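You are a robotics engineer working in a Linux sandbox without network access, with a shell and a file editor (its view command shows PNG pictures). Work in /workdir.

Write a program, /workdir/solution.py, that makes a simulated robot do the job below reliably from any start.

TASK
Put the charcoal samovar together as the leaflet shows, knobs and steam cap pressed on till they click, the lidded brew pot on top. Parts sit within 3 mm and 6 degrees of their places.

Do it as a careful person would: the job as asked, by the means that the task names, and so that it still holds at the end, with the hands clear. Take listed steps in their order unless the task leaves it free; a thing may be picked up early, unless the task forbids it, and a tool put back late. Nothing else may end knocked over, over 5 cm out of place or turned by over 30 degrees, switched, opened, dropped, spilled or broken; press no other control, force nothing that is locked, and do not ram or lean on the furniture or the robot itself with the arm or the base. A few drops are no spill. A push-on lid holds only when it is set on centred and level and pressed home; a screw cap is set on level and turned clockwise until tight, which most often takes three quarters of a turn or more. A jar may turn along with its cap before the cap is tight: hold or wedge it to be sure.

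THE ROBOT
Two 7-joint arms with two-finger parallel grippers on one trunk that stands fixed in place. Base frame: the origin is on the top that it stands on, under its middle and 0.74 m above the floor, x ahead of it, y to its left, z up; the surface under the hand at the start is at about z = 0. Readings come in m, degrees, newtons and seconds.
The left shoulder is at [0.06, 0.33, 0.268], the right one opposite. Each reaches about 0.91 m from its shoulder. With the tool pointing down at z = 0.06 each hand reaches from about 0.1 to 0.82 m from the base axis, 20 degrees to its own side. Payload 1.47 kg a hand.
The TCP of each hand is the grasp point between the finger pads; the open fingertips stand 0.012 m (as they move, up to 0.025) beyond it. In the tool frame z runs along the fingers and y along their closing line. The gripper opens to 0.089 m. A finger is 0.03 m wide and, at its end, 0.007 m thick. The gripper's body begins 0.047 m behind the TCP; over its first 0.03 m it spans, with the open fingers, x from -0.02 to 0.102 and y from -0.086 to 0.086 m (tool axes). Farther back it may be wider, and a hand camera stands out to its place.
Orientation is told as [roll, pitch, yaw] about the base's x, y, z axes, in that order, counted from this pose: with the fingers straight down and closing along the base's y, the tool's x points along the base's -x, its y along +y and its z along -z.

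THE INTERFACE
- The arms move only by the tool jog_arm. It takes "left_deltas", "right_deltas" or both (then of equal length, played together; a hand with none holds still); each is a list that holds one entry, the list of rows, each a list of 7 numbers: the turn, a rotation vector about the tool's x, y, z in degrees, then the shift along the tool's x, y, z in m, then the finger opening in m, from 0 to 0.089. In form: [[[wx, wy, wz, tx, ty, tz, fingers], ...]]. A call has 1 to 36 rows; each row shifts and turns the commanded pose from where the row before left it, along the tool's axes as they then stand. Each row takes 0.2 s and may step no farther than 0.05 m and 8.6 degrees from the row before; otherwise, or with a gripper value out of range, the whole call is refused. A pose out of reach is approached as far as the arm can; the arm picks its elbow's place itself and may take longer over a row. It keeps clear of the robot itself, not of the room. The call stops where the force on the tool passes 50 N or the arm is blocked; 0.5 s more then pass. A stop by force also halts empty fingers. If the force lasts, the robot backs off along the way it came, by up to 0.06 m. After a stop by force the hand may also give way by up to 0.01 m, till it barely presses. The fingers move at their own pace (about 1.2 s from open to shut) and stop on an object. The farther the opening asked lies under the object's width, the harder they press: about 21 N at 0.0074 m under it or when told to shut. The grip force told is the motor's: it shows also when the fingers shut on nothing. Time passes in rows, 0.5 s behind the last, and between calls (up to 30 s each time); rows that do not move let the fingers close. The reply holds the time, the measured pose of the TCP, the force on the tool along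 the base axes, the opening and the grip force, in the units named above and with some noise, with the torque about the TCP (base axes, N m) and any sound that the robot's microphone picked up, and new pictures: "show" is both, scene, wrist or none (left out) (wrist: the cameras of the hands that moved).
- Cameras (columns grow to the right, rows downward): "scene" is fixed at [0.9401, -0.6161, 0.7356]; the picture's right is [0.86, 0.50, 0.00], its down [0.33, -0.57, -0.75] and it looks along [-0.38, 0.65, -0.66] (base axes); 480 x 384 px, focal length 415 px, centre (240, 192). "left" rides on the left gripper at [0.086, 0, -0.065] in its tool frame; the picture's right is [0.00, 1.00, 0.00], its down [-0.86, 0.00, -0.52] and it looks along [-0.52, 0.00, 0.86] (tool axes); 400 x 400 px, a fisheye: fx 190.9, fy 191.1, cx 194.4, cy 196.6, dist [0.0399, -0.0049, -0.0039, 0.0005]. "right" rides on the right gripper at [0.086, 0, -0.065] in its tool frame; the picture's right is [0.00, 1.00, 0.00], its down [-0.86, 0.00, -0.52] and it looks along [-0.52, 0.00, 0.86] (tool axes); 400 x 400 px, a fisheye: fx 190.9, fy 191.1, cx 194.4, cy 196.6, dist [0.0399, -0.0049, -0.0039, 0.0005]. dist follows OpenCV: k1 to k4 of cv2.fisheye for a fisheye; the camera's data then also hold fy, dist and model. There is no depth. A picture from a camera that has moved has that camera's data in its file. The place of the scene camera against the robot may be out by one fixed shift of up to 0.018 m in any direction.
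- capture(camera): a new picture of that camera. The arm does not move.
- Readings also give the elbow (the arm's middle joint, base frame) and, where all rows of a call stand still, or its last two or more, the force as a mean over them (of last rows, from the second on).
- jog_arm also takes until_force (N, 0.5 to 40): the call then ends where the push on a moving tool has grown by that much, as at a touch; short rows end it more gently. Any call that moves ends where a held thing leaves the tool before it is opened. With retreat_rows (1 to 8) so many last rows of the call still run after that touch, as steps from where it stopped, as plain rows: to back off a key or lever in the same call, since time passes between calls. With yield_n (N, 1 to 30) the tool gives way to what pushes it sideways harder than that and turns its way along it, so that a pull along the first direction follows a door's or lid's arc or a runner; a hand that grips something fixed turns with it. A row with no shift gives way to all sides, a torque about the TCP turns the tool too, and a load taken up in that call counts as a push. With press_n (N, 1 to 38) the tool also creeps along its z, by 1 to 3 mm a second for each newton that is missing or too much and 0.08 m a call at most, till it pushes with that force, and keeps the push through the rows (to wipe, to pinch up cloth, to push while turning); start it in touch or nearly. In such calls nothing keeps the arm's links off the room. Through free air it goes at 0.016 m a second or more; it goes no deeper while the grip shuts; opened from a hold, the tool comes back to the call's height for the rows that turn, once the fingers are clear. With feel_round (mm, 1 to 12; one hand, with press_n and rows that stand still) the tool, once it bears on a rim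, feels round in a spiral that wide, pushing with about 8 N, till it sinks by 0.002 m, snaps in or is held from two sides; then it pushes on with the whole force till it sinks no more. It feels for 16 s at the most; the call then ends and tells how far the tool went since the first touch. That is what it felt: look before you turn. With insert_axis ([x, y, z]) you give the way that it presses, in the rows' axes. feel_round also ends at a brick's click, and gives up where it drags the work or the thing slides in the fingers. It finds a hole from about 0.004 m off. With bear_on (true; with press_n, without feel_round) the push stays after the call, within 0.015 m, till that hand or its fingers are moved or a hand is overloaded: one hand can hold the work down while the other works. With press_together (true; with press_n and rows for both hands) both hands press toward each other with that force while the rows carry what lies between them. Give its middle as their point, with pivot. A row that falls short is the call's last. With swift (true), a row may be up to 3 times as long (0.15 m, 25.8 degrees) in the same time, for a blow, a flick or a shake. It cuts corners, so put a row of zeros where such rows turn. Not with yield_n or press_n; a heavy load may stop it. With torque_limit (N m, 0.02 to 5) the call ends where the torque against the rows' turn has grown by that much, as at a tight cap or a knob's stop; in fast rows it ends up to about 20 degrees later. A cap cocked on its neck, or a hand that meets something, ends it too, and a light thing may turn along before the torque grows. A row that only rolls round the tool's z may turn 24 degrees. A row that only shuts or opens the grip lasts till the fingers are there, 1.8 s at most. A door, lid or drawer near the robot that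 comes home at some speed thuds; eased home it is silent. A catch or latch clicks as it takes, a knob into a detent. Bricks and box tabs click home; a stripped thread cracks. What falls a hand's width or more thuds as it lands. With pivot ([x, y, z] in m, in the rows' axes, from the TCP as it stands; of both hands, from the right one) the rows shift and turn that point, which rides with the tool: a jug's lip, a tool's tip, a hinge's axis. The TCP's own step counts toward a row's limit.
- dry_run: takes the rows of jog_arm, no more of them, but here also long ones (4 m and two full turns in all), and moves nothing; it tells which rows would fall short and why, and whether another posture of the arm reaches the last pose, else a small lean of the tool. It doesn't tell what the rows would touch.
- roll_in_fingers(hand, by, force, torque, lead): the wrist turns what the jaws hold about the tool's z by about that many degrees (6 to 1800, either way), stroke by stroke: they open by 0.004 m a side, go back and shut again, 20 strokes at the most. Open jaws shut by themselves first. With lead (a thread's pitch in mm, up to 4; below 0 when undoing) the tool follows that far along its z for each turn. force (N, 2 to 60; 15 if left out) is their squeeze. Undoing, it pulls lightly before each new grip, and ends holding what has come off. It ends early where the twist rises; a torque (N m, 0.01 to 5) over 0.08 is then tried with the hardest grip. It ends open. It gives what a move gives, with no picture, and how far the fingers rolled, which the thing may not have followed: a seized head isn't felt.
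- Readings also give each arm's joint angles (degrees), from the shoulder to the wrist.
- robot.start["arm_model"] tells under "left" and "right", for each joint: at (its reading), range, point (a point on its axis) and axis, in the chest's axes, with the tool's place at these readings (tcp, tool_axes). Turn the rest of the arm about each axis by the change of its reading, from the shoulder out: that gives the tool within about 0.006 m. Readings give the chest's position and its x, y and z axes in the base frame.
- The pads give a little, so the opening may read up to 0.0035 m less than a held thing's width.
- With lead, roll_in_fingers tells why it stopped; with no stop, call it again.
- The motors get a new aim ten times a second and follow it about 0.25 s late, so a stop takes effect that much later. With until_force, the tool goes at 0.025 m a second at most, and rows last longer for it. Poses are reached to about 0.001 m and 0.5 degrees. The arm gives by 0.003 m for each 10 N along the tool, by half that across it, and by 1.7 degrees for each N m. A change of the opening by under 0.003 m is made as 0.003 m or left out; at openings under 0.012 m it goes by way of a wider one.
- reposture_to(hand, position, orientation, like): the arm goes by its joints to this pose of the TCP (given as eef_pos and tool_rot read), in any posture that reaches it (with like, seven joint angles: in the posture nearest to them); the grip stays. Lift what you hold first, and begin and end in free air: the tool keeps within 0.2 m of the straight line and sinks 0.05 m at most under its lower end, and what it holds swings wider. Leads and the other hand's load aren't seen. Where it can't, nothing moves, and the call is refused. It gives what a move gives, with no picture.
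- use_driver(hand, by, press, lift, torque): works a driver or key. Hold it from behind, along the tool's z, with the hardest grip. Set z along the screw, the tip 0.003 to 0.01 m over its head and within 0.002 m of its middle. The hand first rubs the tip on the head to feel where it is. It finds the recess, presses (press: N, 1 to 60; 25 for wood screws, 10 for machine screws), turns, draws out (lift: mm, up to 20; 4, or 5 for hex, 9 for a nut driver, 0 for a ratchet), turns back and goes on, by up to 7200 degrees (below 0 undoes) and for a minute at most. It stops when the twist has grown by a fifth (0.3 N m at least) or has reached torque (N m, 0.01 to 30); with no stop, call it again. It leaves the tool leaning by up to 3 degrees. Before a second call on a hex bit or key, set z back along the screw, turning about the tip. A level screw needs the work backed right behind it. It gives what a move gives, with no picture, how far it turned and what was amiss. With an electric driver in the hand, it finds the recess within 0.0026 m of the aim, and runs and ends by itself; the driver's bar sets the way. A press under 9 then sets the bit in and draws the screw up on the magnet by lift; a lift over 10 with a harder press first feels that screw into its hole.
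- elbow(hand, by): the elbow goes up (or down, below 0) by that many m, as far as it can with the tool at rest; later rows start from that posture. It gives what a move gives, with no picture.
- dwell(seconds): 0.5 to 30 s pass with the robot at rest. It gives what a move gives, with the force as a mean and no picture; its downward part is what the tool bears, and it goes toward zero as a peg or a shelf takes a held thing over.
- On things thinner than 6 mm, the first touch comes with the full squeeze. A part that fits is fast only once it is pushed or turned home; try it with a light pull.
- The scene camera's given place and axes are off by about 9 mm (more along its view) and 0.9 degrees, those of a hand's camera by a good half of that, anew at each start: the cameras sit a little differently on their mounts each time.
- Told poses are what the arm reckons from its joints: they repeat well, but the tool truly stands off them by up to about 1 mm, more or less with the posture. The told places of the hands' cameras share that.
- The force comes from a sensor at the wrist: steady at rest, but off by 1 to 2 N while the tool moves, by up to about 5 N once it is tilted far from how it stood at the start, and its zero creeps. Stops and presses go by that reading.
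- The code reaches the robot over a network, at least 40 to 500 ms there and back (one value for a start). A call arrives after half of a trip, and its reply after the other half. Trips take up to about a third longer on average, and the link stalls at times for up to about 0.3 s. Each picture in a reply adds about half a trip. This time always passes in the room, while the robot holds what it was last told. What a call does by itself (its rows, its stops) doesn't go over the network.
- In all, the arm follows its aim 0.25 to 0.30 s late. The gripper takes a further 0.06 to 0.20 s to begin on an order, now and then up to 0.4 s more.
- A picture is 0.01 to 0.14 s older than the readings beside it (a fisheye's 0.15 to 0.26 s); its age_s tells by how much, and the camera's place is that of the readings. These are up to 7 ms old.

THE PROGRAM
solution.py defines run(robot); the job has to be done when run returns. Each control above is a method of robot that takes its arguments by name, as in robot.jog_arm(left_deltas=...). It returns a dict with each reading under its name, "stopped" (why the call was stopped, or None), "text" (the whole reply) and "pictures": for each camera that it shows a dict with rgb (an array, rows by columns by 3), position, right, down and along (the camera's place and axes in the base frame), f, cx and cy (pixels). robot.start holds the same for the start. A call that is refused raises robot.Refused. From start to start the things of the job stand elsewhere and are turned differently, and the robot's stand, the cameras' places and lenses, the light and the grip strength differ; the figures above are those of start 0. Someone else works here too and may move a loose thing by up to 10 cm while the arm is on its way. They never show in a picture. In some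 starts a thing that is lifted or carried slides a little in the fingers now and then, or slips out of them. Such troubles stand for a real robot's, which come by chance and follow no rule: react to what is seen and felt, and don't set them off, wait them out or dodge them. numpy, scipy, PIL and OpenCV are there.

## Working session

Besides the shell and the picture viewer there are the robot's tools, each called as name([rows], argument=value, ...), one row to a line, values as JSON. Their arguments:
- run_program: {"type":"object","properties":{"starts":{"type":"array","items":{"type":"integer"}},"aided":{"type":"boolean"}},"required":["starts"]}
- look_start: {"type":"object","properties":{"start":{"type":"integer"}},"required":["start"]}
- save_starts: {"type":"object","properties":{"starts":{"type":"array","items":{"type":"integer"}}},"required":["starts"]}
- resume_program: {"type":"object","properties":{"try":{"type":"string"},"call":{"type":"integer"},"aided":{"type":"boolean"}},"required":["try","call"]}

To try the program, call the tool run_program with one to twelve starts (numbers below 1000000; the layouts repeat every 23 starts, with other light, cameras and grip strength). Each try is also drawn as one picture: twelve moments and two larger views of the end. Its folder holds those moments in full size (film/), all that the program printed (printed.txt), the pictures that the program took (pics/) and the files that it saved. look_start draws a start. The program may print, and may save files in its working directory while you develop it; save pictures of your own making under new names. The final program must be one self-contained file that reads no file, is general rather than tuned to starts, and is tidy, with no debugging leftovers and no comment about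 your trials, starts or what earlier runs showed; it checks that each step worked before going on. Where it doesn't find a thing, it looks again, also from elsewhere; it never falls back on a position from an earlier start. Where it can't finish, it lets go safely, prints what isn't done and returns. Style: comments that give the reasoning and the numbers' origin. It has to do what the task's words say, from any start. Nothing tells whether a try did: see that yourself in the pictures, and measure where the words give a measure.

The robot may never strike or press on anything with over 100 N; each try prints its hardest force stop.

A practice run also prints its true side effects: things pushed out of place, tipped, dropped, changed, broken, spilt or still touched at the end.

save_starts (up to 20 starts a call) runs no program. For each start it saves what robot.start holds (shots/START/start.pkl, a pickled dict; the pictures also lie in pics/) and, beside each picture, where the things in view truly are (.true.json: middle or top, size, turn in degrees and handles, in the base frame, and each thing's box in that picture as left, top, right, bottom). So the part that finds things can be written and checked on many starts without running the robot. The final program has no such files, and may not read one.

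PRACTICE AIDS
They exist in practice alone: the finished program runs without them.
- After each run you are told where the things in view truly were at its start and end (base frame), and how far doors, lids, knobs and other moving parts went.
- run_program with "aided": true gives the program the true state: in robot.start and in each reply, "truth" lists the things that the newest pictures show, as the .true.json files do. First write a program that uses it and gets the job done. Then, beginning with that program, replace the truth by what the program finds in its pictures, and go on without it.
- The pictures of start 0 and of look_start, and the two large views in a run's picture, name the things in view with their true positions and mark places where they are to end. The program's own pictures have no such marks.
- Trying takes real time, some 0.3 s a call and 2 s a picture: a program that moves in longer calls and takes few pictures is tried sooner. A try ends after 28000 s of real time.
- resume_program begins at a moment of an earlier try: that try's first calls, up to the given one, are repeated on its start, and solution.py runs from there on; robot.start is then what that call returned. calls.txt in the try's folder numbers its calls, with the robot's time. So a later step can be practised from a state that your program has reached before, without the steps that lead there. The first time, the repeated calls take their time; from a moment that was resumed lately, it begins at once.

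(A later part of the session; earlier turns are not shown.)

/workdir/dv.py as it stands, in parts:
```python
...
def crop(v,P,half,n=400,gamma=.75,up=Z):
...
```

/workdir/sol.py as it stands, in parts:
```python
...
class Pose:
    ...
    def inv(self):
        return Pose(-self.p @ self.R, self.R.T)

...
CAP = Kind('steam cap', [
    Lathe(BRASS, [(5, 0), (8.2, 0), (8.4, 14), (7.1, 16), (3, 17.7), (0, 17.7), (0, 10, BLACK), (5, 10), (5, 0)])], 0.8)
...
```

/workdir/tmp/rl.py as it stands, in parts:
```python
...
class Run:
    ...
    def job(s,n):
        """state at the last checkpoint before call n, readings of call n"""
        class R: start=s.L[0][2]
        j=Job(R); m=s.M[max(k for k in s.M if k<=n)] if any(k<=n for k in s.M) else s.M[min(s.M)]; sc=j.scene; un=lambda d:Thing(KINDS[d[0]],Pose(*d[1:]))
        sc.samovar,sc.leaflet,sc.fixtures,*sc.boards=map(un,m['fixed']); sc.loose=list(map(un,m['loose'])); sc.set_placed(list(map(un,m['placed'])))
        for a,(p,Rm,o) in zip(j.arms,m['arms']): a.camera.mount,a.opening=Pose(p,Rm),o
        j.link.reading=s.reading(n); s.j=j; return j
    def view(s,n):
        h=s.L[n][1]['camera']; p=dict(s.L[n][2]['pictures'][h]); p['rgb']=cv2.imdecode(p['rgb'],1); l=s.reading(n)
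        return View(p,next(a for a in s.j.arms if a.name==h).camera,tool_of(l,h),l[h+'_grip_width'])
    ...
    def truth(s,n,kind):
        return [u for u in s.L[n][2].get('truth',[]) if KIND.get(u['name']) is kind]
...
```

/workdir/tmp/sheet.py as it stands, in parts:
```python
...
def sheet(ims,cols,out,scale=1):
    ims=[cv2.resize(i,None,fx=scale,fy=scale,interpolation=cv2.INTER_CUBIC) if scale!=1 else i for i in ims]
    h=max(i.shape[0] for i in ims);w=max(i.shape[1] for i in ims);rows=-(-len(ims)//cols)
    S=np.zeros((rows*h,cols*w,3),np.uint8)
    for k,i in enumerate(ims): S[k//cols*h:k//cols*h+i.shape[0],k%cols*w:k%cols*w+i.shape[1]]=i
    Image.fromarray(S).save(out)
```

```bash
cd /workdir && grep -vE "track True|  rest | load share" runs/019_start25/printed.txt | cut -c1-190 | sed -n 17,85p
```

```text
[  47    77s]    lid knob [ 593.2 -222.1   19.2] tilt 3 yaw 19
[  47    77s]    steam cap [662.4 -99.3  19.9] tilt 4 yaw -11
[  47    77s] -- step 0 wooden grip
[  58   120s] examine wooden grip [ 662.2 -154.7   19.1] merit 0.64 d[1.2 1.3 0.1] yaw0.3 tilt 0.7
[  58   120s] plan wooden grip seat right cost 1.3 lean 1 15 w 18.000000000000004 open 24 30 gcost 0.10
[  67   144s]   taken w 17.6 grip 27.7 hover d[-0.6  1.1  0.1] yaw-0.2 tilt 0.7
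[  77   163s]     touch 3 short by [-0.2 -0.1  9.3] F [-0.5 -0.4  0.3]
[  88   184s]   sits True [-0.2  0.6  0.7] deg 1.0 d[-0.2  1.4  0.3] yaw-1.2 tilt 0.2
[  88   184s] DONE wooden grip cpu 24
[  88   184s] -- step 1 wooden grip
[ 100   214s] examine wooden grip [ 586.9 -284.5   19.2] merit 0.58 d[0.9 1.5 0.2] yaw-0.1 tilt 0.9
[ 100   214s] plan wooden grip seat right cost 1.3 lean 9 10 w 18.000000000000004 open 38 25 gcost 0.10
[ 112   238s]   taken w 18.0 grip 27.9 hover d[0.4 0.3 0.2] yaw0.2 tilt 0.9
[ 122   257s]     touch 3 short by [ 0.2 -0.  11.2] F [-0.5 -0.1 -0.2]
[ 123   259s]     touch 8 short by [ 0.4 -0.2  8.9] F [-1.  -0.2  0.7]
[ 134   279s]   sits True [ 0.  -1.7  0.8] deg 0.6 d[-0.   1.9  0.4] yaw0.7 tilt 0.6
[ 134   279s] DONE wooden grip cpu 26
[ 134   279s] -- step 2 tap key
[ 146   311s] examine tap key [ 522.1 -109.6   21.8] merit 0.48 d[ 0.1  1.4 -0.2] tilt 67.4/67 yaw0.6
[ 146   311s] plan tap key ASIDE tilt 0 right cost 5.7 lean 28 40 w 5.8 open 26 18 gcost 0.25
[ 156   340s]   taken w 6.0 grip 27.1 hover d[ 0.6  1.9 -0.2] tilt 67.4/67 yaw0.2
[ 162   360s]     touch 3 short by [ 0.4 -0.6  9.3] F [-0.7 -0.2  0.4]
[ 164   364s]   put aside [ 502.7 -185.    38. ] tilt 0
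[ 164   364s] -- step 2 tap key
[ 177   396s] examine tap key [ 502.1 -182.9   36.6] merit 0.55 d[ 1.1  1.1 -0.4] yaw1.8
[ 177   396s] plan tap key seat left cost 0.5 lean 0 0 w 31.8 open 52 44 gcost 0.50
[ 187   420s]   taken w 32.0 grip 28.1 hover d[ 0.5 -0.6 -0.4] tilt 0.0/1 yaw1.2
[ 196   442s]     touch 3 short by [ 0.6  0.6 13.7] F [ 1.1  0.2 -0.6]
[ 197   444s]     touch 8 short by [0.8 0.7 5.8] F [0.7 0.4 0.8]
[ 208   465s]   sits True [ 0.2  0.7 -0.4] deg 1.7 d[-0.  -0.2 -0.3] tilt 0.9/0 yaw-0.8
[ 208   465s] DONE tap key cpu 34
[ 208   465s] -- step 3 flue
[ 216   483s] examine flue [ 440.2 -239.    70. ] merit 0.67 d[0.2 1.  0. ]
[ 216   483s] plan flue seat right cost 0.2 lean 0 0 w 32.0 open 52 44 gcost 0.20
[ 225   502s]   taken w 32.0 grip 28.0 hover d[0.2 1.  0. ]
[ 234   524s]     touch 3 short by [-0.3  0.2  8.5] F [-0.4 -0.2  0.2]
[ 243   541s]   sits True [0.4 0.5 0. ] deg 0.7 d[-0.8  1.1  0.4] tilt 0.7/0
[ 243   541s] DONE flue cpu 37
[ 243   541s] -- step 4 ring lid
[ 256   577s] examine ring lid [660.4 268.3  26. ] merit 0.73 d[-0.6  0.3  0. ] yaw-0.2
[ 256   577s] plan ring lid seat left cost 0.1 lean 0 0 w 43.2 open 63 55 gcost 0.00
[ 265   602s]   taken w 42.8 grip 27.4 hover d[ 0.2 -0.5  0. ] yaw-0.4
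[ 274   623s]     touch 3 short by [-0.3  0.1  8. ] F [ 0.3 -0.8 -1.5]
[ 288   649s]   sits True [-0.6 -0.4  0. ] deg 1.6 d[ 0.1 -0.4  0. ] tilt 0.2/0 yaw0.2
[ 288   649s] DONE ring lid cpu 45
[ 288   649s] -- step 5 steam cap
[ 300   690s] examine steam cap [ 662.  -100.7   18.8] merit 0.72 d[-0.  -0.7 -0.2]
[ 300   690s] plan steam cap seat right cost 0.4 lean 0 0 w 16.8 open 37 29 gcost 0.10
[ 311   720s]   taken w 16.8 grip 27.6 hover d[-0.6  0.9 -0.2] tilt 0.0/3
[ 322   740s]     touch 3 short by [ 0.1 -0.3 14.5] F [-0.3 -0.1 -0.2]
[ 325   744s]     touch 3 short by [-0.3 -0.2 14.9] F [-0.3  0.   0.3]
[ 330   751s]     touch 3 short by [ 0.1  0.9 15. ] F [-0.5 -0.5  0.6]
[ 335   758s]     touch 3 short by [ 0.2  0.  13. ] F [-0.2 -0.1 -0.1]
[ 336   761s]     touch 8 short by [ 0.4 -0.3  7.6] F [-0.1 -0.4  1. ]
[ 343   776s]     touch 3 short by [-0.3 -0.2  6.2] F [-0.4 -0.5  0.9]
[ 347   781s] HEARD snap
[ 348   782s]      press [568.3  -5.8 200.4] [-0.4 -0.5  0.9] stopped in row 10 (right hand): the force on the tool changed by as much as was asked; the commanded pose now lies on the row's 
[ 348   782s]      press [568.   -5.9 200.2] [-0.1 -0.4  5.4] 
[ 348   782s]      press [568.1  -5.8 200.1] [-0.5 -1.2 10.4] 
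[ 348   782s]      press [568.4  -6.9 199.5] [-0.7 -1.7 15. ] 
[ 348   782s]      press [568.1  -6.4 199.1] [-0.1 -1.5 18.5] 
[ 348   782s]      press [568.5  -6.2 200. ] [-0.1 -0.1  0.1] 
[ 349   784s] DONE steam cap cpu 49
[ 349   784s] -- step 6 lid knob
[ 362   824s] examine lid knob [ 593.2 -222.1   20.5] merit 0.86 d[ 0.2  1.9 -0.5]
[ 362   824s] plan lid knob seat right cost 0.1 lean 0 0 w 19.6 open 40 32 gcost 0.00
[ 371   848s]   taken w 19.6 grip 28.0 hover d[-0.2  1.  -0.5]
[ 379   862s]     touch 3 short by [ 0.  -0.2  8.4] F [-0.2 -0.3  0.7]
[ 386   881s]     touch 3 short by [0.  0.3 5.7] F [-0.2 -0.2  0.7]
```

View /workdir/runs/019_start53/film.png

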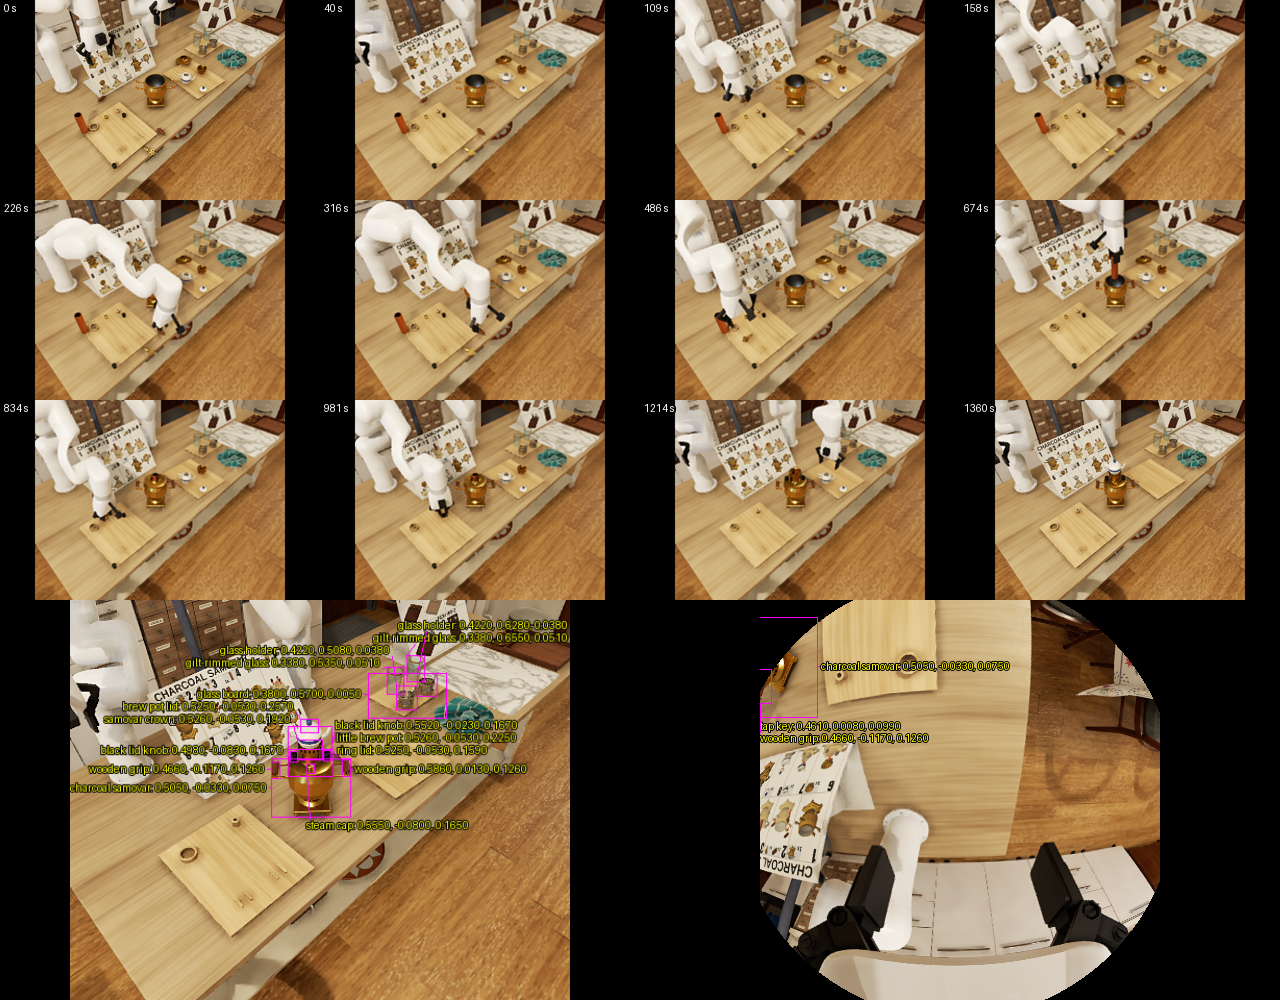

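```bash
cd /workdir && cat tmp/lg.py; ./py tmp/lg.py 019_start53 102-118 | cut -c1-220; ./py tmp/lg.py 019_start53 155-168 | cut -c1-220;  ./py tmp/lg.py 019_start53 240-250 | cut -c1-220
```

```text
from dv import *
import glob
def log_of(run): return pickle.load(open(glob.glob(f'/workdir/runs/{run}*')[0]+'/log.pkl','rb'))
def show(L,a,b):
    for n in range(a,b+1):
        name,args,r=L[n]
        if isinstance(r,str): print(n,name,'REFUSED',r); continue
        if name=='capture': print(n,'capture',args); continue
        h=args.get('hand') or ('left' if 'left_deltas' in args else 'right'); rows=np.array(args.get(h+'_deltas',[[[0]*7]])[0])
        print(n,name[:4],h[0],len(rows),rows[:,3:6].sum(0)*1e3,'op',round(rows[-1,6]*1e3),{k:v for k,v in args.items() if k in('until_force','press_n')},'t',round(r['t'],1),np.array(r[h+'_eef_pos'])*1e3,'F',np.array(r[h+'_ft_force']),'w',round(r[h+'_grip_width']*1e3,1),r.get('heard') or '',str(r['stopped'])[:150])
if __name__=='__main__':
    L=log_of(sys.argv[1]); 
    for a in sys.argv[2:]: show(L,*map(int,a.split('-'))); print()
102 capture {'camera': 'right'}
103 jog_ r 6 [   0.     -0.21 -121.23] op 89 {} t 214.2 [ 687.4 -174.   198.5] F [ 0.4  0.2 -0.1] w 88.9  None
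104 jog_ r 1 [0. 0. 0.] op 24 {} t 216.2 [ 687.4 -174.   198.1] F [0.6 0.1 0.1] w 23.9  None
105 repo r 1 [0. 0. 0.] op 0 {} t 219.4 [ 668.9 -182.5  198.2] F [0.7 0.5 0.2] w 23.9  None
106 jog_ r 14 [ 49.98  -8.18 118.41] op 24 {'until_force': 7} t 225.6 [ 698.2 -177.    76. ] F [ 0.3 -0.2  0.4] w 23.9  None
107 capture {'camera': 'right'}
108 jog_ r 2 [ 0.84 -0.88  2.97] op 24 {} t 227.1 [ 698.4 -175.7   72.7] F [0.5 0.1 0.4] w 23.9  None
109 jog_ r 10 [ 0.19  0.47 44.73] op 24 {'until_force': 5} t 229.8 [ 693.2 -176.4   35.5] F [-0.2  0.1  0.2] w 23.9  stopped in row 10 (right hand): the arm was blocked (upper arm on something outside); the commanded pos
110 jog_ r 7 [  0.  -0. -45.] op 24 {} t 232.0 [ 701.1 -177.3   81.7] F [0.4 0.  0.2] w 23.9  None
111 jog_ r 5 [-16.33  -0.34 -98.66] op 24 {} t 234.0 [ 702.5 -177.4  187. ] F [0.3 0.1 0.2] w 23.9  stopped in row 5 (right hand): the arm was blocked (upper arm on something outside); the commanded pose is now the measu
112 jog_ r 1 [0. 0. 0.] op 89 {} t 235.5 [ 703.5 -178.3  192.9] F [ 0.3  0.  -0.4] w 88.9  stopped in row 1 (right hand): the arm was blocked (upper arm on something outside); the commanded pose is now the measured one
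113 repo r 1 [0. 0. 0.] op 0 {} t 238.4 [ 300.  -469.9  330.3] F [ 0.5 -0.1  0.4] w 88.9  None
114 repo l 1 [0. 0. 0.] op 0 {} t 241.6 [483.1 289.3 224.5] F [0.1 0.3 0.2] w 88.9  None
115 capture {'camera': 'left'}
116 repo l 1 [0. 0. 0.] op 0 {} t 244.6 [561.8 275.9 224.9] F [-0.3  0.4  0. ] w 88.9  None
117 capture {'camera': 'left'}
118 repo l 1 [0. 0. 0.] op 0 {} t 246.6 [588.5 307.7 224.5] F [0.1 0.3 0. ] w 88.9  None

155 capture {'camera': 'right'}
156 jog_ r 6 [   0.      0.21 -122.37] op 89 {} t 331.1 [ 687.5 -173.7  198.9] F [0.6 0.1 0.4] w 88.9  None
157 jog_ r 1 [0. 0. 0.] op 24 {} t 333.1 [ 687.5 -173.7  198.6] F [0.5 0.1 0.5] w 23.9  None
158 repo r 1 [0. 0. 0.] op 0 {} t 336.3 [ 697.5 -175.5  200.4] F [0.2 0.3 0.7] w 23.9  None
159 jog_ r 14 [ 20.31   0.05 125.6 ] op 24 {'until_force': 7} t 342.4 [ 696.8 -175.4   71.1] F [0.8 0.3 0.3] w 23.9  None
160 capture {'camera': 'right'}
161 jog_ r 2 [ 0.79  0.37 -2.24] op 24 {} t 343.8 [ 698.1 -176.2   74.2] F [ 0.5 -0.1  0.5] w 23.9  None
162 jog_ r 11 [-0.02 -0.54 46.04] op 24 {'until_force': 5} t 346.8 [ 690.7 -174.6   29.2] F [0.4 0.4 0.2] w 23.9  None
163 jog_ r 2 [-0.02  0.89  0.43] op 24 {} t 348.0 [ 690.1 -175.2   28. ] F [0.5 0.5 0.3] w 23.9  None
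164 jog_ r 2 [ 0.36  0.26 -0.85] op 24 {} t 349.2 [ 691.5 -175.9   29.9] F [0.3 0.5 0.5] w 23.9  None
165 jog_ r 2 [-0.75 -0.37  1.26] op 24 {} t 350.3 [ 690.4 -175.5   28.1] F [-0.1  0.1  0.6] w 23.9  None
166 jog_ r 1 [0. 0. 0.] op 0 {} t 351.7 [ 690.1 -175.2   27.5] F [0.  0.4 0.6] w 17.5  None
167 capture {'camera': 'right'}
168 jog_ r 5 [ -4.13   0.09 -24.66] op 0 {} t 353.8 [ 689.8 -175.3   51.7] F [0.4 0.4 0.2] w 17.5  None

240 jog_ r 1 [0. 0. 0.] op 0 {} t 517.1 [ 541.7 -393.1   39.7] F [1.1 0.9 0.6] w 31.9  None
241 capture {'camera': 'right'}
242 jog_ r 5 [-19.09  -0.65 -16.12] op 0 {} t 519.3 [ 541.6 -393.    64.4] F [0.9 0.7 0.1] w 31.9  None
243 jog_ r 18 [-190.67   -6.49 -161.57] op 0 {} t 523.8 [ 541.5 -393.2  314.8] F [ 0.9  0.5 -0.1] w 31.9  None
244 reposture_to REFUSED it found no way there; nothing moved
245 repo r 1 [0. 0. 0.] op 0 {} t 527.7 [ 558.5 -351.6  211.8] F [ 0.7 -0.5  0. ] w 31.9  None
246 jog_ r 14 [-95.33   0.32  80.35] op 0 {'until_force': 7} t 533.7 [ 557.9 -352.1   87.5] F [ 0.9 -0.3  0.6] w 31.9  None
247 capture {'camera': 'right'}
248 jog_ r 3 [-9.22 -0.2   6.51] op 0 {} t 535.5 [ 558.5 -351.9   76.5] F [ 0.2 -0.1  0.1] w 31.9  None
249 jog_ r 18 [-25.05   0.16  21.87] op 0 {'until_force': 3} t 539.0 [ 559.  -351.1   53.5] F [ 0.9 -0.2  1.3] w 31.9  stopped in row 14 (right hand): the force on the tool changed by as much as was asked; the commanded 
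250 jog_ r 1 [0. 0. 0.] op 44 {} t 540.4 [ 558.9 -351.1   53.5] F [ 0.6 -0.1  0.7] w 44.1  None
```

```bash
cd /workdir && sed -n 1,12p runs/019_start53/printed.txt | cut -c1-200; awk '/step 4 ring lid/,/step 8/' runs/019_start53/printed.txt | grep -v "press \[" | cut -c1-190;  awk '/step 5 steam/,/step 6/' runs/019_start25/printed.txt | grep -v "press \[" | cut -c1-190
```

```text
[  24    32s] calibrated left [ 3.5  0.8 -4.6] [-0.4  0.2  0.5] [[0.67, 5707.02], [0.65, 1039.72]] d[ 0.2  0.4 -0. ] yaw0.3
[  48    72s] calibrated right [-3.3 -4.7  1.8] [-0.3 -0.5  1. ] [[0.71, 5934.87], [0.7, 1078.46]] d[-1.3 -0.3  0. ] yaw0.1
[  48    72s]    samovar [524.5 -52.7  75. ] tilt 0 yaw -133
[  48    72s]    leaflet [199.8 -40.3 132.5] tilt 0 yaw 91
[  48    72s]    holders and rails [ 538.2 -315.8   19.5] tilt 0 yaw 90
[  48    72s]    board [ 538.2 -315.8    5. ] tilt 0 yaw 90
[  48    72s]    board [544.9 247.5   5. ] tilt 0 yaw 85
[  48    72s]    ring lid [394.  328.   24.3] tilt 11 yaw -70
[  48    72s]    flue [ 433.9 -427.3   70.5] tilt 0 yaw -14
[  48    72s]    brew pot [539.7 178.7  36.7] tilt 0 yaw -153
[  48    72s]    crown [550.9 315.7  26.4] tilt 0 yaw -6
[  48    72s]    pot lid [656.6 190.2  23.7] tilt 2 yaw 19
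[ 328   704s] -- step 4 ring lid
[ 336   719s] examine ring lid [394.1 328.5  24.1] merit 0.66 d[0.1 0.5 0.1] tilt 11.2/11 yaw-0.6
[ 336   719s] plan ring lid seat left cost 0.6 lean 3 10 w 43.2 open 63 55 gcost 0.00
[ 344   735s]   rest share 0.67 moved [-0.1 -0.2 -0. ] [ 0.1 -0.5 -0.1] d[0.  0.6 0.1] tilt 10.7/11 yaw-0.1
[ 345   738s]   taken w 42.9 grip 20.3 hover d[0.1 0.9 0.1] tilt 11.2/11 yaw-0.1
[ 349   745s]   load share 0.48 moved [-1.1  0.   0.2] [ 0.4 -2.3  1. ] d[0.5 0.3 0.5] tilt 2.2/0 yaw-1.0
[ 349   745s]   track True [[0.55, 1012.38], [0.5, 115.69]] d[0.1 0.1 0. ] yaw0.3
[ 352   749s]   load share 0.54 moved [0. 0. 0.] [0. 0. 0.] d[0.6 0.2 0.4] tilt 0.3/2 yaw-1.3
[ 352   749s]   track True [[0.55, 971.36], [0.55, 126.91]] d[0.4 0.2 0. ] yaw0.3
[ 356   759s]     touch 3 short by [-1.1 -0.9  9.2] F [ 0.  -0.2 -1.5]
[ 370   783s]   track True [[0.54, 3042.85], [0.52, 458.81]] d[0.1 0.6 0. ] yaw0.2
[ 370   783s]   sits True [0.9 0.8 0.3] deg 1.2 d[-0.1  0.1  0.3] tilt 0.2/0 yaw0.4
[ 370   783s] DONE ring lid cpu 64
[ 370   783s] -- step 5 steam cap
[ 383   816s] examine steam cap [ 437.3 -309.    18.9] merit 0.82 d[-1.7 -0.  -0.1]
[ 383   816s] plan steam cap seat right cost 0.4 lean 10 10 w 16.8 open 37 29 gcost 0.00
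[ 393   838s]   rest share 0.78 moved [ 0.9  0.  -0.1] [-0.  0.  0.] d[-0.6 -0.3 -0.2] tilt 0.1/0
[ 394   840s]   taken w 16.7 grip 21.3 hover d[-1.6 -0.4 -0.1]
[ 398   848s]   load share 0.44 moved [ 0.6 -0.  -1.9] [ 0.   9.9 -0. ] d[-0.1 -1.5  0.9] tilt 10.1/0
[ 398   848s]   track True [[0.67, 1010.27], [0.67, 162.96]] d[-1.2 -0.3  0. ] yaw0.1
[ 401   853s]   load share 0.56 moved [0. 0. 0.] [0. 0. 0.] d[-0.  -0.8  0.9] tilt 0.1/10
[ 401   853s]   track True [[0.62, 1066.45], [0.59, 162.61]] d[-1.6 -0.4  0. ] yaw0.0
[ 405   859s]     touch 3 short by [ 0.3  0.1 17.6] F [1.4 0.1 0.8]
[ 410   866s]     touch 3 short by [-0.4  0.1 17.3] F [1.2 0.3 1.2]
[ 415   872s]     touch 3 short by [ 0.3 -0.5 17.2] F [1.2 0.  0.4]
[ 420   878s]     touch 3 short by [-0.7 -0.2 16.5] F [1.  0.  0.3]
[ 423   882s]     touch 3 short by [-0.2 -0.2 16.4] F [1.3 0.5 1.3]
[ 428   888s]     touch 3 short by [ 0.8  0.6 14.6] F [ 0.6 -0.2  0.5]
[ 433   896s]     touch 3 short by [ 0.2 -0.1  9.5] F [ 1.1 -0.3  1.5]
[ 440   910s]     touch 3 short by [ 0.5 -0.4  4.5] F [ 0.5 -0.3  0.9]
[ 443   914s] HEARD snap
[ 445   917s] DONE steam cap cpu 68
[ 445   917s] -- step 6 lid knob
[ 458   958s] examine lid knob [ 492.3 -241.3   20.5] merit 0.82 d[-1.7 -0.3 -0.5]
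[ 458   958s] plan lid knob seat right cost 0.2 lean 0 0 w 19.6 open 40 32 gcost 0.00
[ 466   982s]   rest share 0.77 moved [-0.2 -0.1 -0. ] [ 0.1  0.1 -0. ] d[-1.7  0.5 -0.5]
[ 467   984s]   taken w 19.4 grip 20.8 hover d[-1.7  0.8 -0.5]
[ 471   992s]   load share 0.70 moved [-0.3  0.2 -0.9] [-0.1 -1.5  0. ] d[-0.5 -0.8  0.3] tilt 1.7/0
[ 471   992s]   track True [[0.68, 1188.24], [0.7, 87.97]] d[-1.5 -0.6  0. ] yaw-0.0
[ 474   997s]   load share 0.73 moved [0. 0. 0.] [0. 0. 0.] d[-0.7 -0.4  0.3] tilt 0.1/2
[ 474   997s]   track True [[0.69, 922.4], [0.67, 36.44]] d[-1.7 -0.1  0. ] yaw-0.2
[ 478  1004s]     touch 3 short by [ 0.4 -0.2  8.8] F [ 0.7 -0.2  1. ]
[ 485  1018s]     touch 3 short by [ 0.2 -0.1  4.3] F [0.8 0.1 1. ]
[ 488  1022s] HEARD snap
[ 490  1026s] DONE lid knob cpu 73
[ 490  1026s] -- step 7 lid knob
[ 503  1054s] examine lid knob [ 677.6 -434.1   20.5] merit 0.81 d[-1.4 -0.1 -0.5]
[ 503  1054s] plan lid knob seat right cost 0.1 lean 0 0 w 19.6 open 40 32 gcost 0.00
[ 511  1069s]   rest share 0.83 moved [-0.5  0.4 -0. ] [-0.2  0.   0. ] d[-1.4  0.4 -0.5] tilt 0.2/0
[ 512  1071s]   taken w 19.4 grip 21.1 hover d[-0.7 -0.  -0.5]
[ 516  1078s]   load share 0.58 moved [0. 0. 0.] [0. 0. 0.] d[-0.3 -0.9  0.2]
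[ 516  1078s]   track True [[0.66, 886.38], [0.67, 82.63]] d[-1.7 -0.4  0. ] yaw-0.1
[ 518  1083s]   load share 0.64 moved [0. 0. 0.] [0. 0. 0.] d[-0.5 -1.  -0.2]
[ 518  1083s]   track True [[0.68, 844.37], [0.6, 53.23]] d[-1.5 -0.3  0. ] yaw-0.3
[ 521  1089s]     touch 3 short by [0.1 0.  8.3] F [ 0.9 -0.2  1.2]
[ 528  1104s]     touch 3 short by [0.1 0.2 3.9] F [1.  0.  1.1]
[ 532  1109s] HEARD snap
[ 534  1112s] DONE lid knob cpu 79
[ 534  1112s] -- step 8 crown
[ 288   649s] -- step 5 steam cap
[ 300   690s] examine steam cap [ 662.  -100.7   18.8] merit 0.72 d[-0.  -0.7 -0.2]
[ 300   690s] plan steam cap seat right cost 0.4 lean 0 0 w 16.8 open 37 29 gcost 0.10
[ 310   717s]   rest share 0.53 moved [ 0.8 -0.1  0. ] [0. 0. 0.] d[ 0.2  1.  -0.2] tilt 0.0/3
[ 311   720s]   taken w 16.8 grip 27.6 hover d[-0.6  0.9 -0.2] tilt 0.0/3
[ 315   727s]   load share 0.52 moved [-1.3  0.2  0.8] [-0.1 -9.7  0. ] d[-0.4  1.  -1.4] tilt 9.5/3
[ 315   727s]   track True [[0.65, 1278.75], [0.61, 96.24]] d[0.1 1.6 0. ] yaw-0.2
[ 318   733s]   load share 0.54 moved [0.2 0.2 0.3] [-0.1  1.2 -0. ] d[ 0.4  1.2 -1.2] tilt 1.3/11
[ 318   733s]   track True [[0.63, 1210.14], [0.69, 111.17]] d[0.5 1.9 0. ] yaw-0.2
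[ 322   740s]     touch 3 short by [ 0.1 -0.3 14.5] F [-0.3 -0.1 -0.2]
[ 325   744s]     touch 3 short by [-0.3 -0.2 14.9] F [-0.3  0.   0.3]
[ 330   751s]     touch 3 short by [ 0.1  0.9 15. ] F [-0.5 -0.5  0.6]
[ 335   758s]     touch 3 short by [ 0.2  0.  13. ] F [-0.2 -0.1 -0.1]
[ 336   761s]     touch 8 short by [ 0.4 -0.3  7.6] F [-0.1 -0.4  1. ]
[ 343   776s]     touch 3 short by [-0.3 -0.2  6.2] F [-0.4 -0.5  0.9]
[ 347   781s] HEARD snap
[ 349   784s] DONE steam cap cpu 49
[ 349   784s] -- step 6 lid knob
```

```bash
cd /workdir && grep -h "load share" runs/01[6789]*/printed.txt | cut -c14-140 | awk '{print}' | head -120
```

```text
   load share 0.73 moved [-1.4  0.2  0.3] [0.  0.1 0. ] d[ 1.5  0.3 -0.8] yaw-0.4 tilt 0.0
   load share 0.75 moved [-0.6 -0.1  0.8] [-0.  -0.2 -0. ] d[ 1.1  0.3 -1.3] yaw0.1 tilt -0.1
   load share 0.52 moved [ 0.   0.3 -0.2] [0.  2.1 0. ] d[ 0.  -0.5 -0.1] yaw0.5 tilt 1.8
   load share 0.81 moved [-1.3 -0.3  1. ] [-0.  -1.1 -0. ] d[-0.3  0.9 -0.8] yaw-0.6 tilt -0.9
   load share 0.47 moved [0.3 0.3 0.6] [0.  1.6 0. ] d[ 0.3  0.  -0.1] yaw-0.0 tilt -1.5
   load share 0.79 moved [-0.7  0.3  0.2] [ 0.  -0.3  0. ] d[-0.9 -0.3 -0.8] yaw-0.4 tilt 0.0
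   load share 0.47 moved [-0.4  0.4  0.7] [ 0.2 -1.2 -0. ] d[-1.1 -0.7 -0.3] tilt 1.1/1 yaw-0.5
   load share 0.55 moved [-0.   0.4  0.3] [0.1 1.7 0. ] d[-0.7 -0.8 -1.1] tilt 1.9/1 yaw0.0
   load share 0.75 moved [-0.   0.7 -0.6] [ 0.4  0.1 -0. ] d[ 0.5  0.3 -0.4] tilt 0.3/180
   load share 0.56 moved [ 0.7  0.2 -0. ] [-0.2 -0.3 -0. ] d[ 0.5  0.1 -0.3] tilt 0.6/179
   load share 0.36 moved [1.  0.  0.4] [-0.   2.4  0. ] d[ 0.5  0.9 -0.9] tilt 2.7/179
   load share 0.72 moved [-1.1  0.7  0.2] [-0.1  0.3 -0.1] d[ 1.4 -0.7 -0.3] tilt 0.2/0 yaw0.1
   load share 0.69 moved [ 0.2  0.  -0.1] [ 0.1 -0.  -0.1] d[ 0.7 -0.8  0.6] tilt 0.4/0 yaw0.2
   load share 0.83 moved [-1.5  0.   1.1] [0.  1.6 0. ] d[-0.5  1.   0.4] tilt 83.4/79
   load share 0.89 moved [-0.8  0.   1.2] [0.  1.5 0. ] d[ 0.1 -1.7 -1. ] tilt 83.8/102
   load share 0.95 moved [-0.9  0.1  0.9] [-0.   0.9 -0. ] d[ 0.1  1.2 -1.3] tilt 84.0/86
   load share 0.59 moved [-1.   0.1  0.1] [-0.  -2.2  0. ] d[-0.3 -0.7  0.1] tilt 82.8/82
   load share 0.81 moved [-1.1 -0.  -0.1] [-0.   1.2 -0. ] d[-0.2 -0.3  0.6] tilt 18.2/22
   load share 0.69 moved [-0.5  0.1  0.5] [-0.  -0.4  0. ] d[-0.4  0.1 -0.2] tilt 0.4/0
   load share 0.61 moved [0.2 0.1 0.1] [-0.   0.3  0. ] d[ 0.1 -0.3 -0.9] tilt 0.2/1
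   load share 0.60 moved [-0.9  0.2 -0.1] [-0. -1. -0.] d[ 0.2 -0.1  0.4] tilt 1.0/0
   load share 0.51 moved [-0.1  0.2 -0. ] [-0.  -0.1 -0. ] d[-0.   0.1 -0.2] tilt 0.3/1
   load share 0.85 moved [ 0.3 -0.  -0.2] [0.  0.8 0. ] d[ 0.3  0.4 -0.4] tilt 0.9/0
   load share 0.62 moved [ 0.1 -0.1 -0.1] [ 0.   0.8 -0. ] d[-0.2  0.3  0.2] tilt 0.8/1
   load share 0.60 moved [ 3.   0.4 -0.9] [-0.3  0.2 -0. ] d[-1.9  0.1  0.3] tilt 0.4/1
   load share 0.56 moved [ 0.7 -0.  -0.4] [-0.   0.2  0. ] d[-3.2  0.1  0.7] tilt 0.1/1
   load share 0.70 moved [-1.1 -0.  -0.3] [-0.   0.2 -0.6] d[-1.5  1.4  0.2] tilt 0.3/0 yaw0.5
   load share 0.68 moved [ 0.2 -0.1  0.1] [-0.1 -0.   0. ] d[-1.4  1.6 -0. ] tilt 0.1/0 yaw1.0
   load share 0.48 moved [ 0.1 -0.3 -0.8] [-0.   0.5 -0. ] d[-0.3  0.3  0.7] tilt 0.5/0
   load share 0.56 moved [-0.2 -0.2  0.2] [-0.   0.4 -0. ] d[-0.3  0.   0.9] tilt 0.3/0
   load share 0.66 moved [-0.5  0.1  0.1] [-0.  -0.9  0. ] d[-0.3 -0.4 -0.9] yaw-0.6 tilt 0.8
   load share 0.71 moved [-0.5  0.2  0.3] [-0.   0.4  0. ] d[-1.4 -0.3 -1.9] yaw-0.2 tilt -0.3
   load share 0.64 moved [-0.1  0.2  0.6] [0.  1.5 0. ] d[ 0.2  0.  -0.6] yaw-0.2 tilt 1.1
   load share 0.70 moved [-0.3  0.3  0.2] [0.  0.7 0. ] d[ 0.6 -1.2 -0.2] yaw0.4 tilt 1.0
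   load share 0.52 moved [-0.9  0.4  1. ] [-0.1 -0.5  0. ] d[ 0.2 -0.2 -1.1] tilt 0.2/1 yaw1.3
   load share 0.60 moved [-0.8  0.4  0.7] [-0.2 -0.2  0. ] d[-1.3 -0.7 -2.1] tilt 0.5/1 yaw1.3
   load share 0.65 moved [-1.8  0.   0.2] [-0.3 -1.5  0. ] d[ 0.9 -2.9 -2.5] tilt 1.4/2 yaw1.0
   load share 0.49 moved [-0.6  0.4  1.2] [-0.1 -0.5  0. ] d[ 0.  -0.3 -1.1] tilt 0.4/1 yaw0.1
   load share 0.58 moved [-1.4  0.2  0.8] [-0.1 -0.8 -0. ] d[-2.  -0.7 -1.7] tilt 0.9/1 yaw0.6
   load share 0.40 moved [-0.3 -0.  -0.4] [ 0.2 -1.   0. ] d[ 0.5 -0.1  0. ] tilt 1.2/179
   load share 0.67 moved [-1.6  0.   0.9] [0.2 0.6 0. ] d[ 1.6 -0.8 -1.5] tilt 0.6/180
   load share 0.43 moved [ 1.3 -0.1  1.5] [-0.3  2.7 -0. ] d[ 0.3  0.4 -2.4] tilt 2.6/179
   load share 0.70 moved [-0.7  0.2 -0.7] [ 0.2  0.1 -0.2] d[ 0.8 -0.3  0.7] tilt 0.2/0 yaw0.1
   load share 0.66 moved [-0.  -0.1  0.6] [ 0.2 -0.   0.1] d[ 1.  -0.5  0.3] tilt 0.3/0 yaw0.5
   load share 0.74 moved [-0.7  0.1  1. ] [-0.   1.2  0. ] d[ 0.4  0.  -1.1] tilt 1.2/0
   load share 0.57 moved [-0.5 -0.  -0.2] [-0.  -0.4  0. ] d[-1.  -0.4 -0.8] tilt 0.4/1
   load share 0.70 moved [ 0.5 -0.   1.1] [-0.  -0.4 -0. ] d[-0.1 -0.9 -0.6] tilt 120.3/120
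   load share 0.67 moved [ 1.4 -0.  -0. ] [0.  4.4 0. ] d[ 0.3 -0.7  0.4] tilt 124.4/124
   load share 0.65 moved [-2.3 -0.1  1.6] [0.  0.5 0. ] d[-0.6  2.1 -0.8] tilt 15.2/16
   load share 0.96 moved [-0.4  0.1 -0.2] [ 0.  -0.4  0. ] d[ 0.5 -0.3  0.2] tilt 15.0/14
   load share 0.85 moved [-0.3  0.2  0.2] [-0.  0.  0.] d[ 0.2 -1.7 -1.1] tilt 0.1/1
   load share 0.73 moved [ 0.2  0.2 -0.2] [-0.   0.5 -0. ] d[ 0.5 -0.9 -0.5] tilt 0.4/1
   load share 0.89 moved [ 0.8 -0.1  0.4] [-0.  -0.4  0. ] d[ 0.8  0.2 -1.7] tilt 0.7/1
   load share 0.74 moved [-0.   0.1 -0.7] [-0.  -0.3 -0. ] d[ 0.3 -0.1 -1.1] tilt 0.4/1
   load share 0.61 moved [ 0.4  0.4 -0.2] [0.1 0.3 0. ] d[-0.2  0.3 -0.1] tilt 0.2/0
   load share 0.60 moved [-0.   0.2  0. ] [0.1 0.  0. ] d[ 0.2  0.7 -0.1] tilt 0.2/0
   load share 0.70 moved [ 2.1 -0.5 -0.4] [-0.2 -0.   0.3] d[-0.2 -0.   0.1] tilt 0.4/0 yaw0.4
   load share 0.70 moved [-0.5  0.1 -0. ] [0.2 0.1 0.3] d[-0.6  0.   0.2] tilt 0.2/0 yaw0.1
   load share 0.65 moved [-1.  -0.2 -0.4] [ 0.   1.3 -0. ] d[-0.2  1.3  0.5] tilt 1.2/0
   load share 0.58 moved [-0.4  0.   0.2] [-0.   0.9 -0. ] d[-0.3  1.3  0. ] tilt 1.1/1
   load share 0.81 moved [-0.6  0.2  0.3] [-0.  -1.6 -0. ] d[0.2 0.3 0.1] yaw0.1 tilt -0.3
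   load share 0.77 moved [-0.3  0.  -0.2] [-0.  -1.1 -0. ] d[ 0.6 -0.1  0.2] yaw0.2 tilt 0.3
   load share 0.74 moved [-0.  -0.3 -0.8] [ 0.4  0.2 -0. ] d[-0.5 -0.5 -0.5] yaw-0.5 tilt -0.2
   load share 0.79 moved [-0.1  0.2  0.6] [ 0.1  0.  -0. ] d[-0.1 -0.6 -0.4] yaw-1.9 tilt -0.1
   load share 0.78 moved [-0.1 -0.3 -0.3] [ 0.1 -0.1 -0. ] d[-0.5  0.3 -0. ] yaw-1.0 tilt -0.1
   load share 0.54 moved [-0.1  0.4 -0.7] [-0.1  0.5 -0. ] d[0.4 0.2 1. ] yaw0.7 tilt -0.4
   load share 0.62 moved [-0.1 -0.1  0.6] [ 0.  -0.4 -0. ] d[ 1.6 -0.4  0.7] yaw1.6 tilt 0.5
   load share 0.61 moved [0. 0. 0.] [0. 0. 0.] d[ 0.1 -0.8 -0.3] yaw0.5 tilt 0.0
   load share 0.68 moved [0. 0. 0.] [0. 0. 0.] d[ 0.3 -0.6  0.1] yaw0.6 tilt 0.1
   load share 0.55 moved [0. 0. 0.] [0. 0. 0.] d[-0.1  1.2 -0.4] yaw-0.2 tilt -0.3
   load share 0.49 moved [ 0.   0.4 -0. ] [-0.1  1.6  0. ] d[-0.3  0.8 -0. ] yaw0.9 tilt -1.4
   load share 0.44 moved [-0.1  0.1 -0.7] [-0.   1.3  0. ] d[0.2 0.  0.7] yaw-0.5 tilt 1.3
   load share 0.53 moved [0. 0. 0.] [0. 0. 0.] d[-0.6  0.8  1.3] yaw-0.2 tilt 0.1
   load share 0.51 moved [-0.4 -0.4 -1.6] [ 0.3  2.7 -0.2] d[0.8 0.5 0.8] tilt 2.7/0 yaw0.2
   load share 0.55 moved [-0.1  0.9  1.6] [-0.4 -0.6 -0. ] d[ 0.1  1.4 -1.6] tilt 0.8/1 yaw0.7
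   load share 0.63 moved [0. 0. 0.] [0. 0. 0.] d[ 0.7  0.9 -1.6] tilt 0.2/1 yaw0.7
   load share 0.50 moved [ 0.  -0.7 -0.7] [0.4 0.2 0. ] d[-0.1  0.8  0.5] tilt 0.5/0
   load share 0.36 moved [0. 0. 0.] [0. 0. 0.] d[-0.1  1.5  0.8] tilt 0.4/0
   load share 0.70 moved [-2.  -0.2 -0.3] [0.3 0.  1.6] d[-0.3 -0.6 -0.3] tilt 0.2/0 yaw-1.7
   load share 0.69 moved [-0.4 -0.   0.6] [0.  0.3 0.2] d[-0.6 -1.2 -0.1] tilt 0.4/0 yaw-1.6
   load share 0.52 moved [-1.3  0.2  0.8] [-0.1 -9.7  0. ] d[-0.4  1.  -1.4] tilt 9.5/3
   load share 0.54 moved [0.2 0.2 0.3] [-0.1  1.2 -0. ] d[ 0.4  1.2 -1.2] tilt 1.3/11
   load share 0.65 moved [0. 0. 0.] [0. 0. 0.] d[0.3 0.7 0.1]
   load share 0.55 moved [0. 0. 0.] [0. 0. 0.] d[0.1 0.9 0.3]
   load share 0.69 moved [-0.6  0.  -0.2] [-0.  -2.8 -0. ] d[-0.7  1.5  1. ] tilt 2.7/1
   load share 0.70 moved [0. 0. 0.] [0. 0. 0.] d[-1.   2.   0.1] tilt 0.3/3
   load share 0.61 moved [ 0.8 -0.2  1.3] [ 0.  -0.5 -0. ] d[ 0.1 -1.4 -0.4] tilt 0.7/0
   load share 0.62 moved [-0.1 -0.4 -0.2] [ 0.  0. -0.] d[ 0.1 -1.4 -0.1] tilt 0.2/0
   load share 0.64 moved [ 1.1 -0.3 -0.1] [-0.1 -0.  -0.1] d[-1.1  0.9  0.6] tilt 0.1/0 yaw0.5
   load share 0.66 moved [ 0.4 -0.3 -0.2] [-0.1 -0.1 -0. ] d[-1.7  0.3  0.7] tilt 0.3/1 yaw0.0
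   load share 0.34 moved [-0.2 -0.1 -1.4] [ 0. -2.  0.] d[-0.9 -0.4  1.2] tilt 2.1/1
   load share 0.58 moved [0. 0. 0.] [0. 0. 0.] d[-0.7 -0.6  1.6] tilt 0.2/3
   load share 0.50 moved [0.1 0.2 0.6] [-0.   0.1  0. ] d[-2.6  0.1 -0.6] yaw-1.9 tilt 0.0
   load share 0.56 moved [-0.2  0.2 -0.6] [-0.  -0.1  0. ] d[-2.7  0.3 -0. ] yaw-1.9 tilt -0.2
   load share 0.53 moved [0. 0. 0.] [0. 0. 0.] d[ 0.2 -0.8 -0.4] yaw-0.9 tilt 0.0
   load share 0.51 moved [ 0.  -0.4  0.5] [ 0.1 -0.3 -0. ] d[ 0.6 -1.  -1.1] yaw-0.8 tilt -0.3
   load share 0.62 moved [0.2 0.2 2.5] [-0.1 -5.5  0. ] d[-1.7  2.9 -2.4] tilt 105.8/102 yaw-0.2
   load share 0.57 moved [ 1.8  0.2 -0.5] [-0.   1.9 -0. ] d[-1.   0.1  1.8] tilt 2.1/0 yaw1.8
   load share 0.50 moved [0. 0. 0.] [0. 0. 0.] d[-0.5 -0.7  0. ] tilt 0.1/1 yaw-1.8
   load share 0.49 moved [0. 0. 0.] [0. 0. 0.] d[-0.3 -0.7 -0.1] tilt 0.1/1 yaw-1.3
   load share 0.63 moved [0.8 0.9 0.3] [-0.3  0.8 -0. ] d[-0.5  0.  -0.3] tilt 0.9/0
   load share 0.53 moved [-0.3  0.4 -0.5] [-0.  -0.6 -0. ] d[-0.8  0.4 -0.1] tilt 0.5/1
   load share 0.48 moved [-1.1  0.   0.2] [ 0.4 -2.3  1. ] d[0.5 0.3 0.5] tilt 2.2/0 yaw-1.0
   load share 0.54 moved [0. 0. 0.] [0. 0. 0.] d[0.6 0.2 0.4] tilt 0.3/2 yaw-1.3
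   load share 0.44 moved [ 0.6 -0.  -1.9] [ 0.   9.9 -0. ] d[-0.1 -1.5  0.9] tilt 10.1/0
   load share 0.56 moved [0. 0. 0.] [0. 0. 0.] d[-0.  -0.8  0.9] tilt 0.1/10
   load share 0.70 moved [-0.3  0.2 -0.9] [-0.1 -1.5  0. ] d[-0.5 -0.8  0.3] tilt 1.7/0
   load share 0.73 moved [0. 0. 0.] [0. 0. 0.] d[-0.7 -0.4  0.3] tilt 0.1/2
   load share 0.58 moved [0. 0. 0.] [0. 0. 0.] d[-0.3 -0.9  0.2]
   load share 0.64 moved [0. 0. 0.] [0. 0. 0.] d[-0.5 -1.  -0.2]
   load share 0.51 moved [-0.2 -0.5 -0.3] [ 0.2 -0.6 -0. ] d[0.1 0.7 0.3] tilt 0.7/0
   load share 0.62 moved [0. 0. 0.] [0. 0. 0.] d[0.3 0.3 0.2] tilt 0.3/1
   load share 0.63 moved [ 0.2  0.3 -0.3] [0.1 0.3 0.3] d[ 0.1 -0.2  0.4] tilt 0.4/0 yaw0.1
   load share 0.65 moved [0. 0. 0.] [0. 0. 0.] d[-0.2 -0.7  0.1] tilt 0.2/1 yaw-0.4
   load share 0.43 moved [0.6 0.2 2. ] [-0.1  1.6 -0. ] d[-0.1 -0.  -1.5] tilt 1.9/1
   load share 0.42 moved [0. 0. 0.] [0. 0. 0.] d[-0.  -0.4 -2.2] tilt 0.2/1
```

```bash
cd /workdir && cat > tmp/v6.py <<'EOF'
from rl import *
ims=[]
for run,ns in (('019_start53',(393,398,401)),('019_start25',(310,315,318))):
    r=Run(run); j=r.job(ns[0])
    for n in ns:
        v=r.view(n); u=r.truth(n,CAP)[0]; c=np.array(u['centre']); print(n,u, v.tool.inv(c)*1e3)
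        ims.append(crop(v,c,.022,330)[0])
sheet(ims,3,'tmp/a.png')
EOF
./py tmp/v6.py
```

```text
393 {'name': 'steam cap', 'centre': [0.439, -0.309, 0.019], 'size': [0.017, 0.017, 0.018], 'yaw': -99.0, 'tilt': 0, 'foot_top_z': [0.01, 0.028]} [ 2.39 -0.18 20.6 ]
398 {'name': 'steam cap', 'centre': [0.557, -0.079, 0.216], 'size': [0.017, 0.017, 0.018], 'yaw': -149.0, 'tilt': 0, 'foot_top_z': [0.207, 0.225]} [ 1.55 -1.21 20.03]
401 {'name': 'steam cap', 'centre': [0.554, -0.08, 0.178], 'size': [0.017, 0.017, 0.018], 'yaw': -149.0, 'tilt': 10, 'foot_top_z': [0.168, 0.189]} [ 2.17 -0.59 20.06]
310 {'name': 'steam cap', 'centre': [0.663, -0.1, 0.019], 'size': [0.017, 0.017, 0.018], 'yaw': 119.0, 'tilt': 3, 'foot_top_z': [0.009, 0.029]} [ 1.07  0.89 22.6 ]
315 {'name': 'steam cap', 'centre': [0.569, -0.007, 0.216], 'size': [0.017, 0.017, 0.018], 'yaw': -141.0, 'tilt': 3, 'foot_top_z': [0.206, 0.225]} [-1.32  0.82 22.2 ]
318 {'name': 'steam cap', 'centre': [0.569, -0.005, 0.18], 'size': [0.017, 0.017, 0.018], 'yaw': -141.0, 'tilt': 11, 'foot_top_z': [0.169, 0.191]} [-1.41  0.39 22.49]
```

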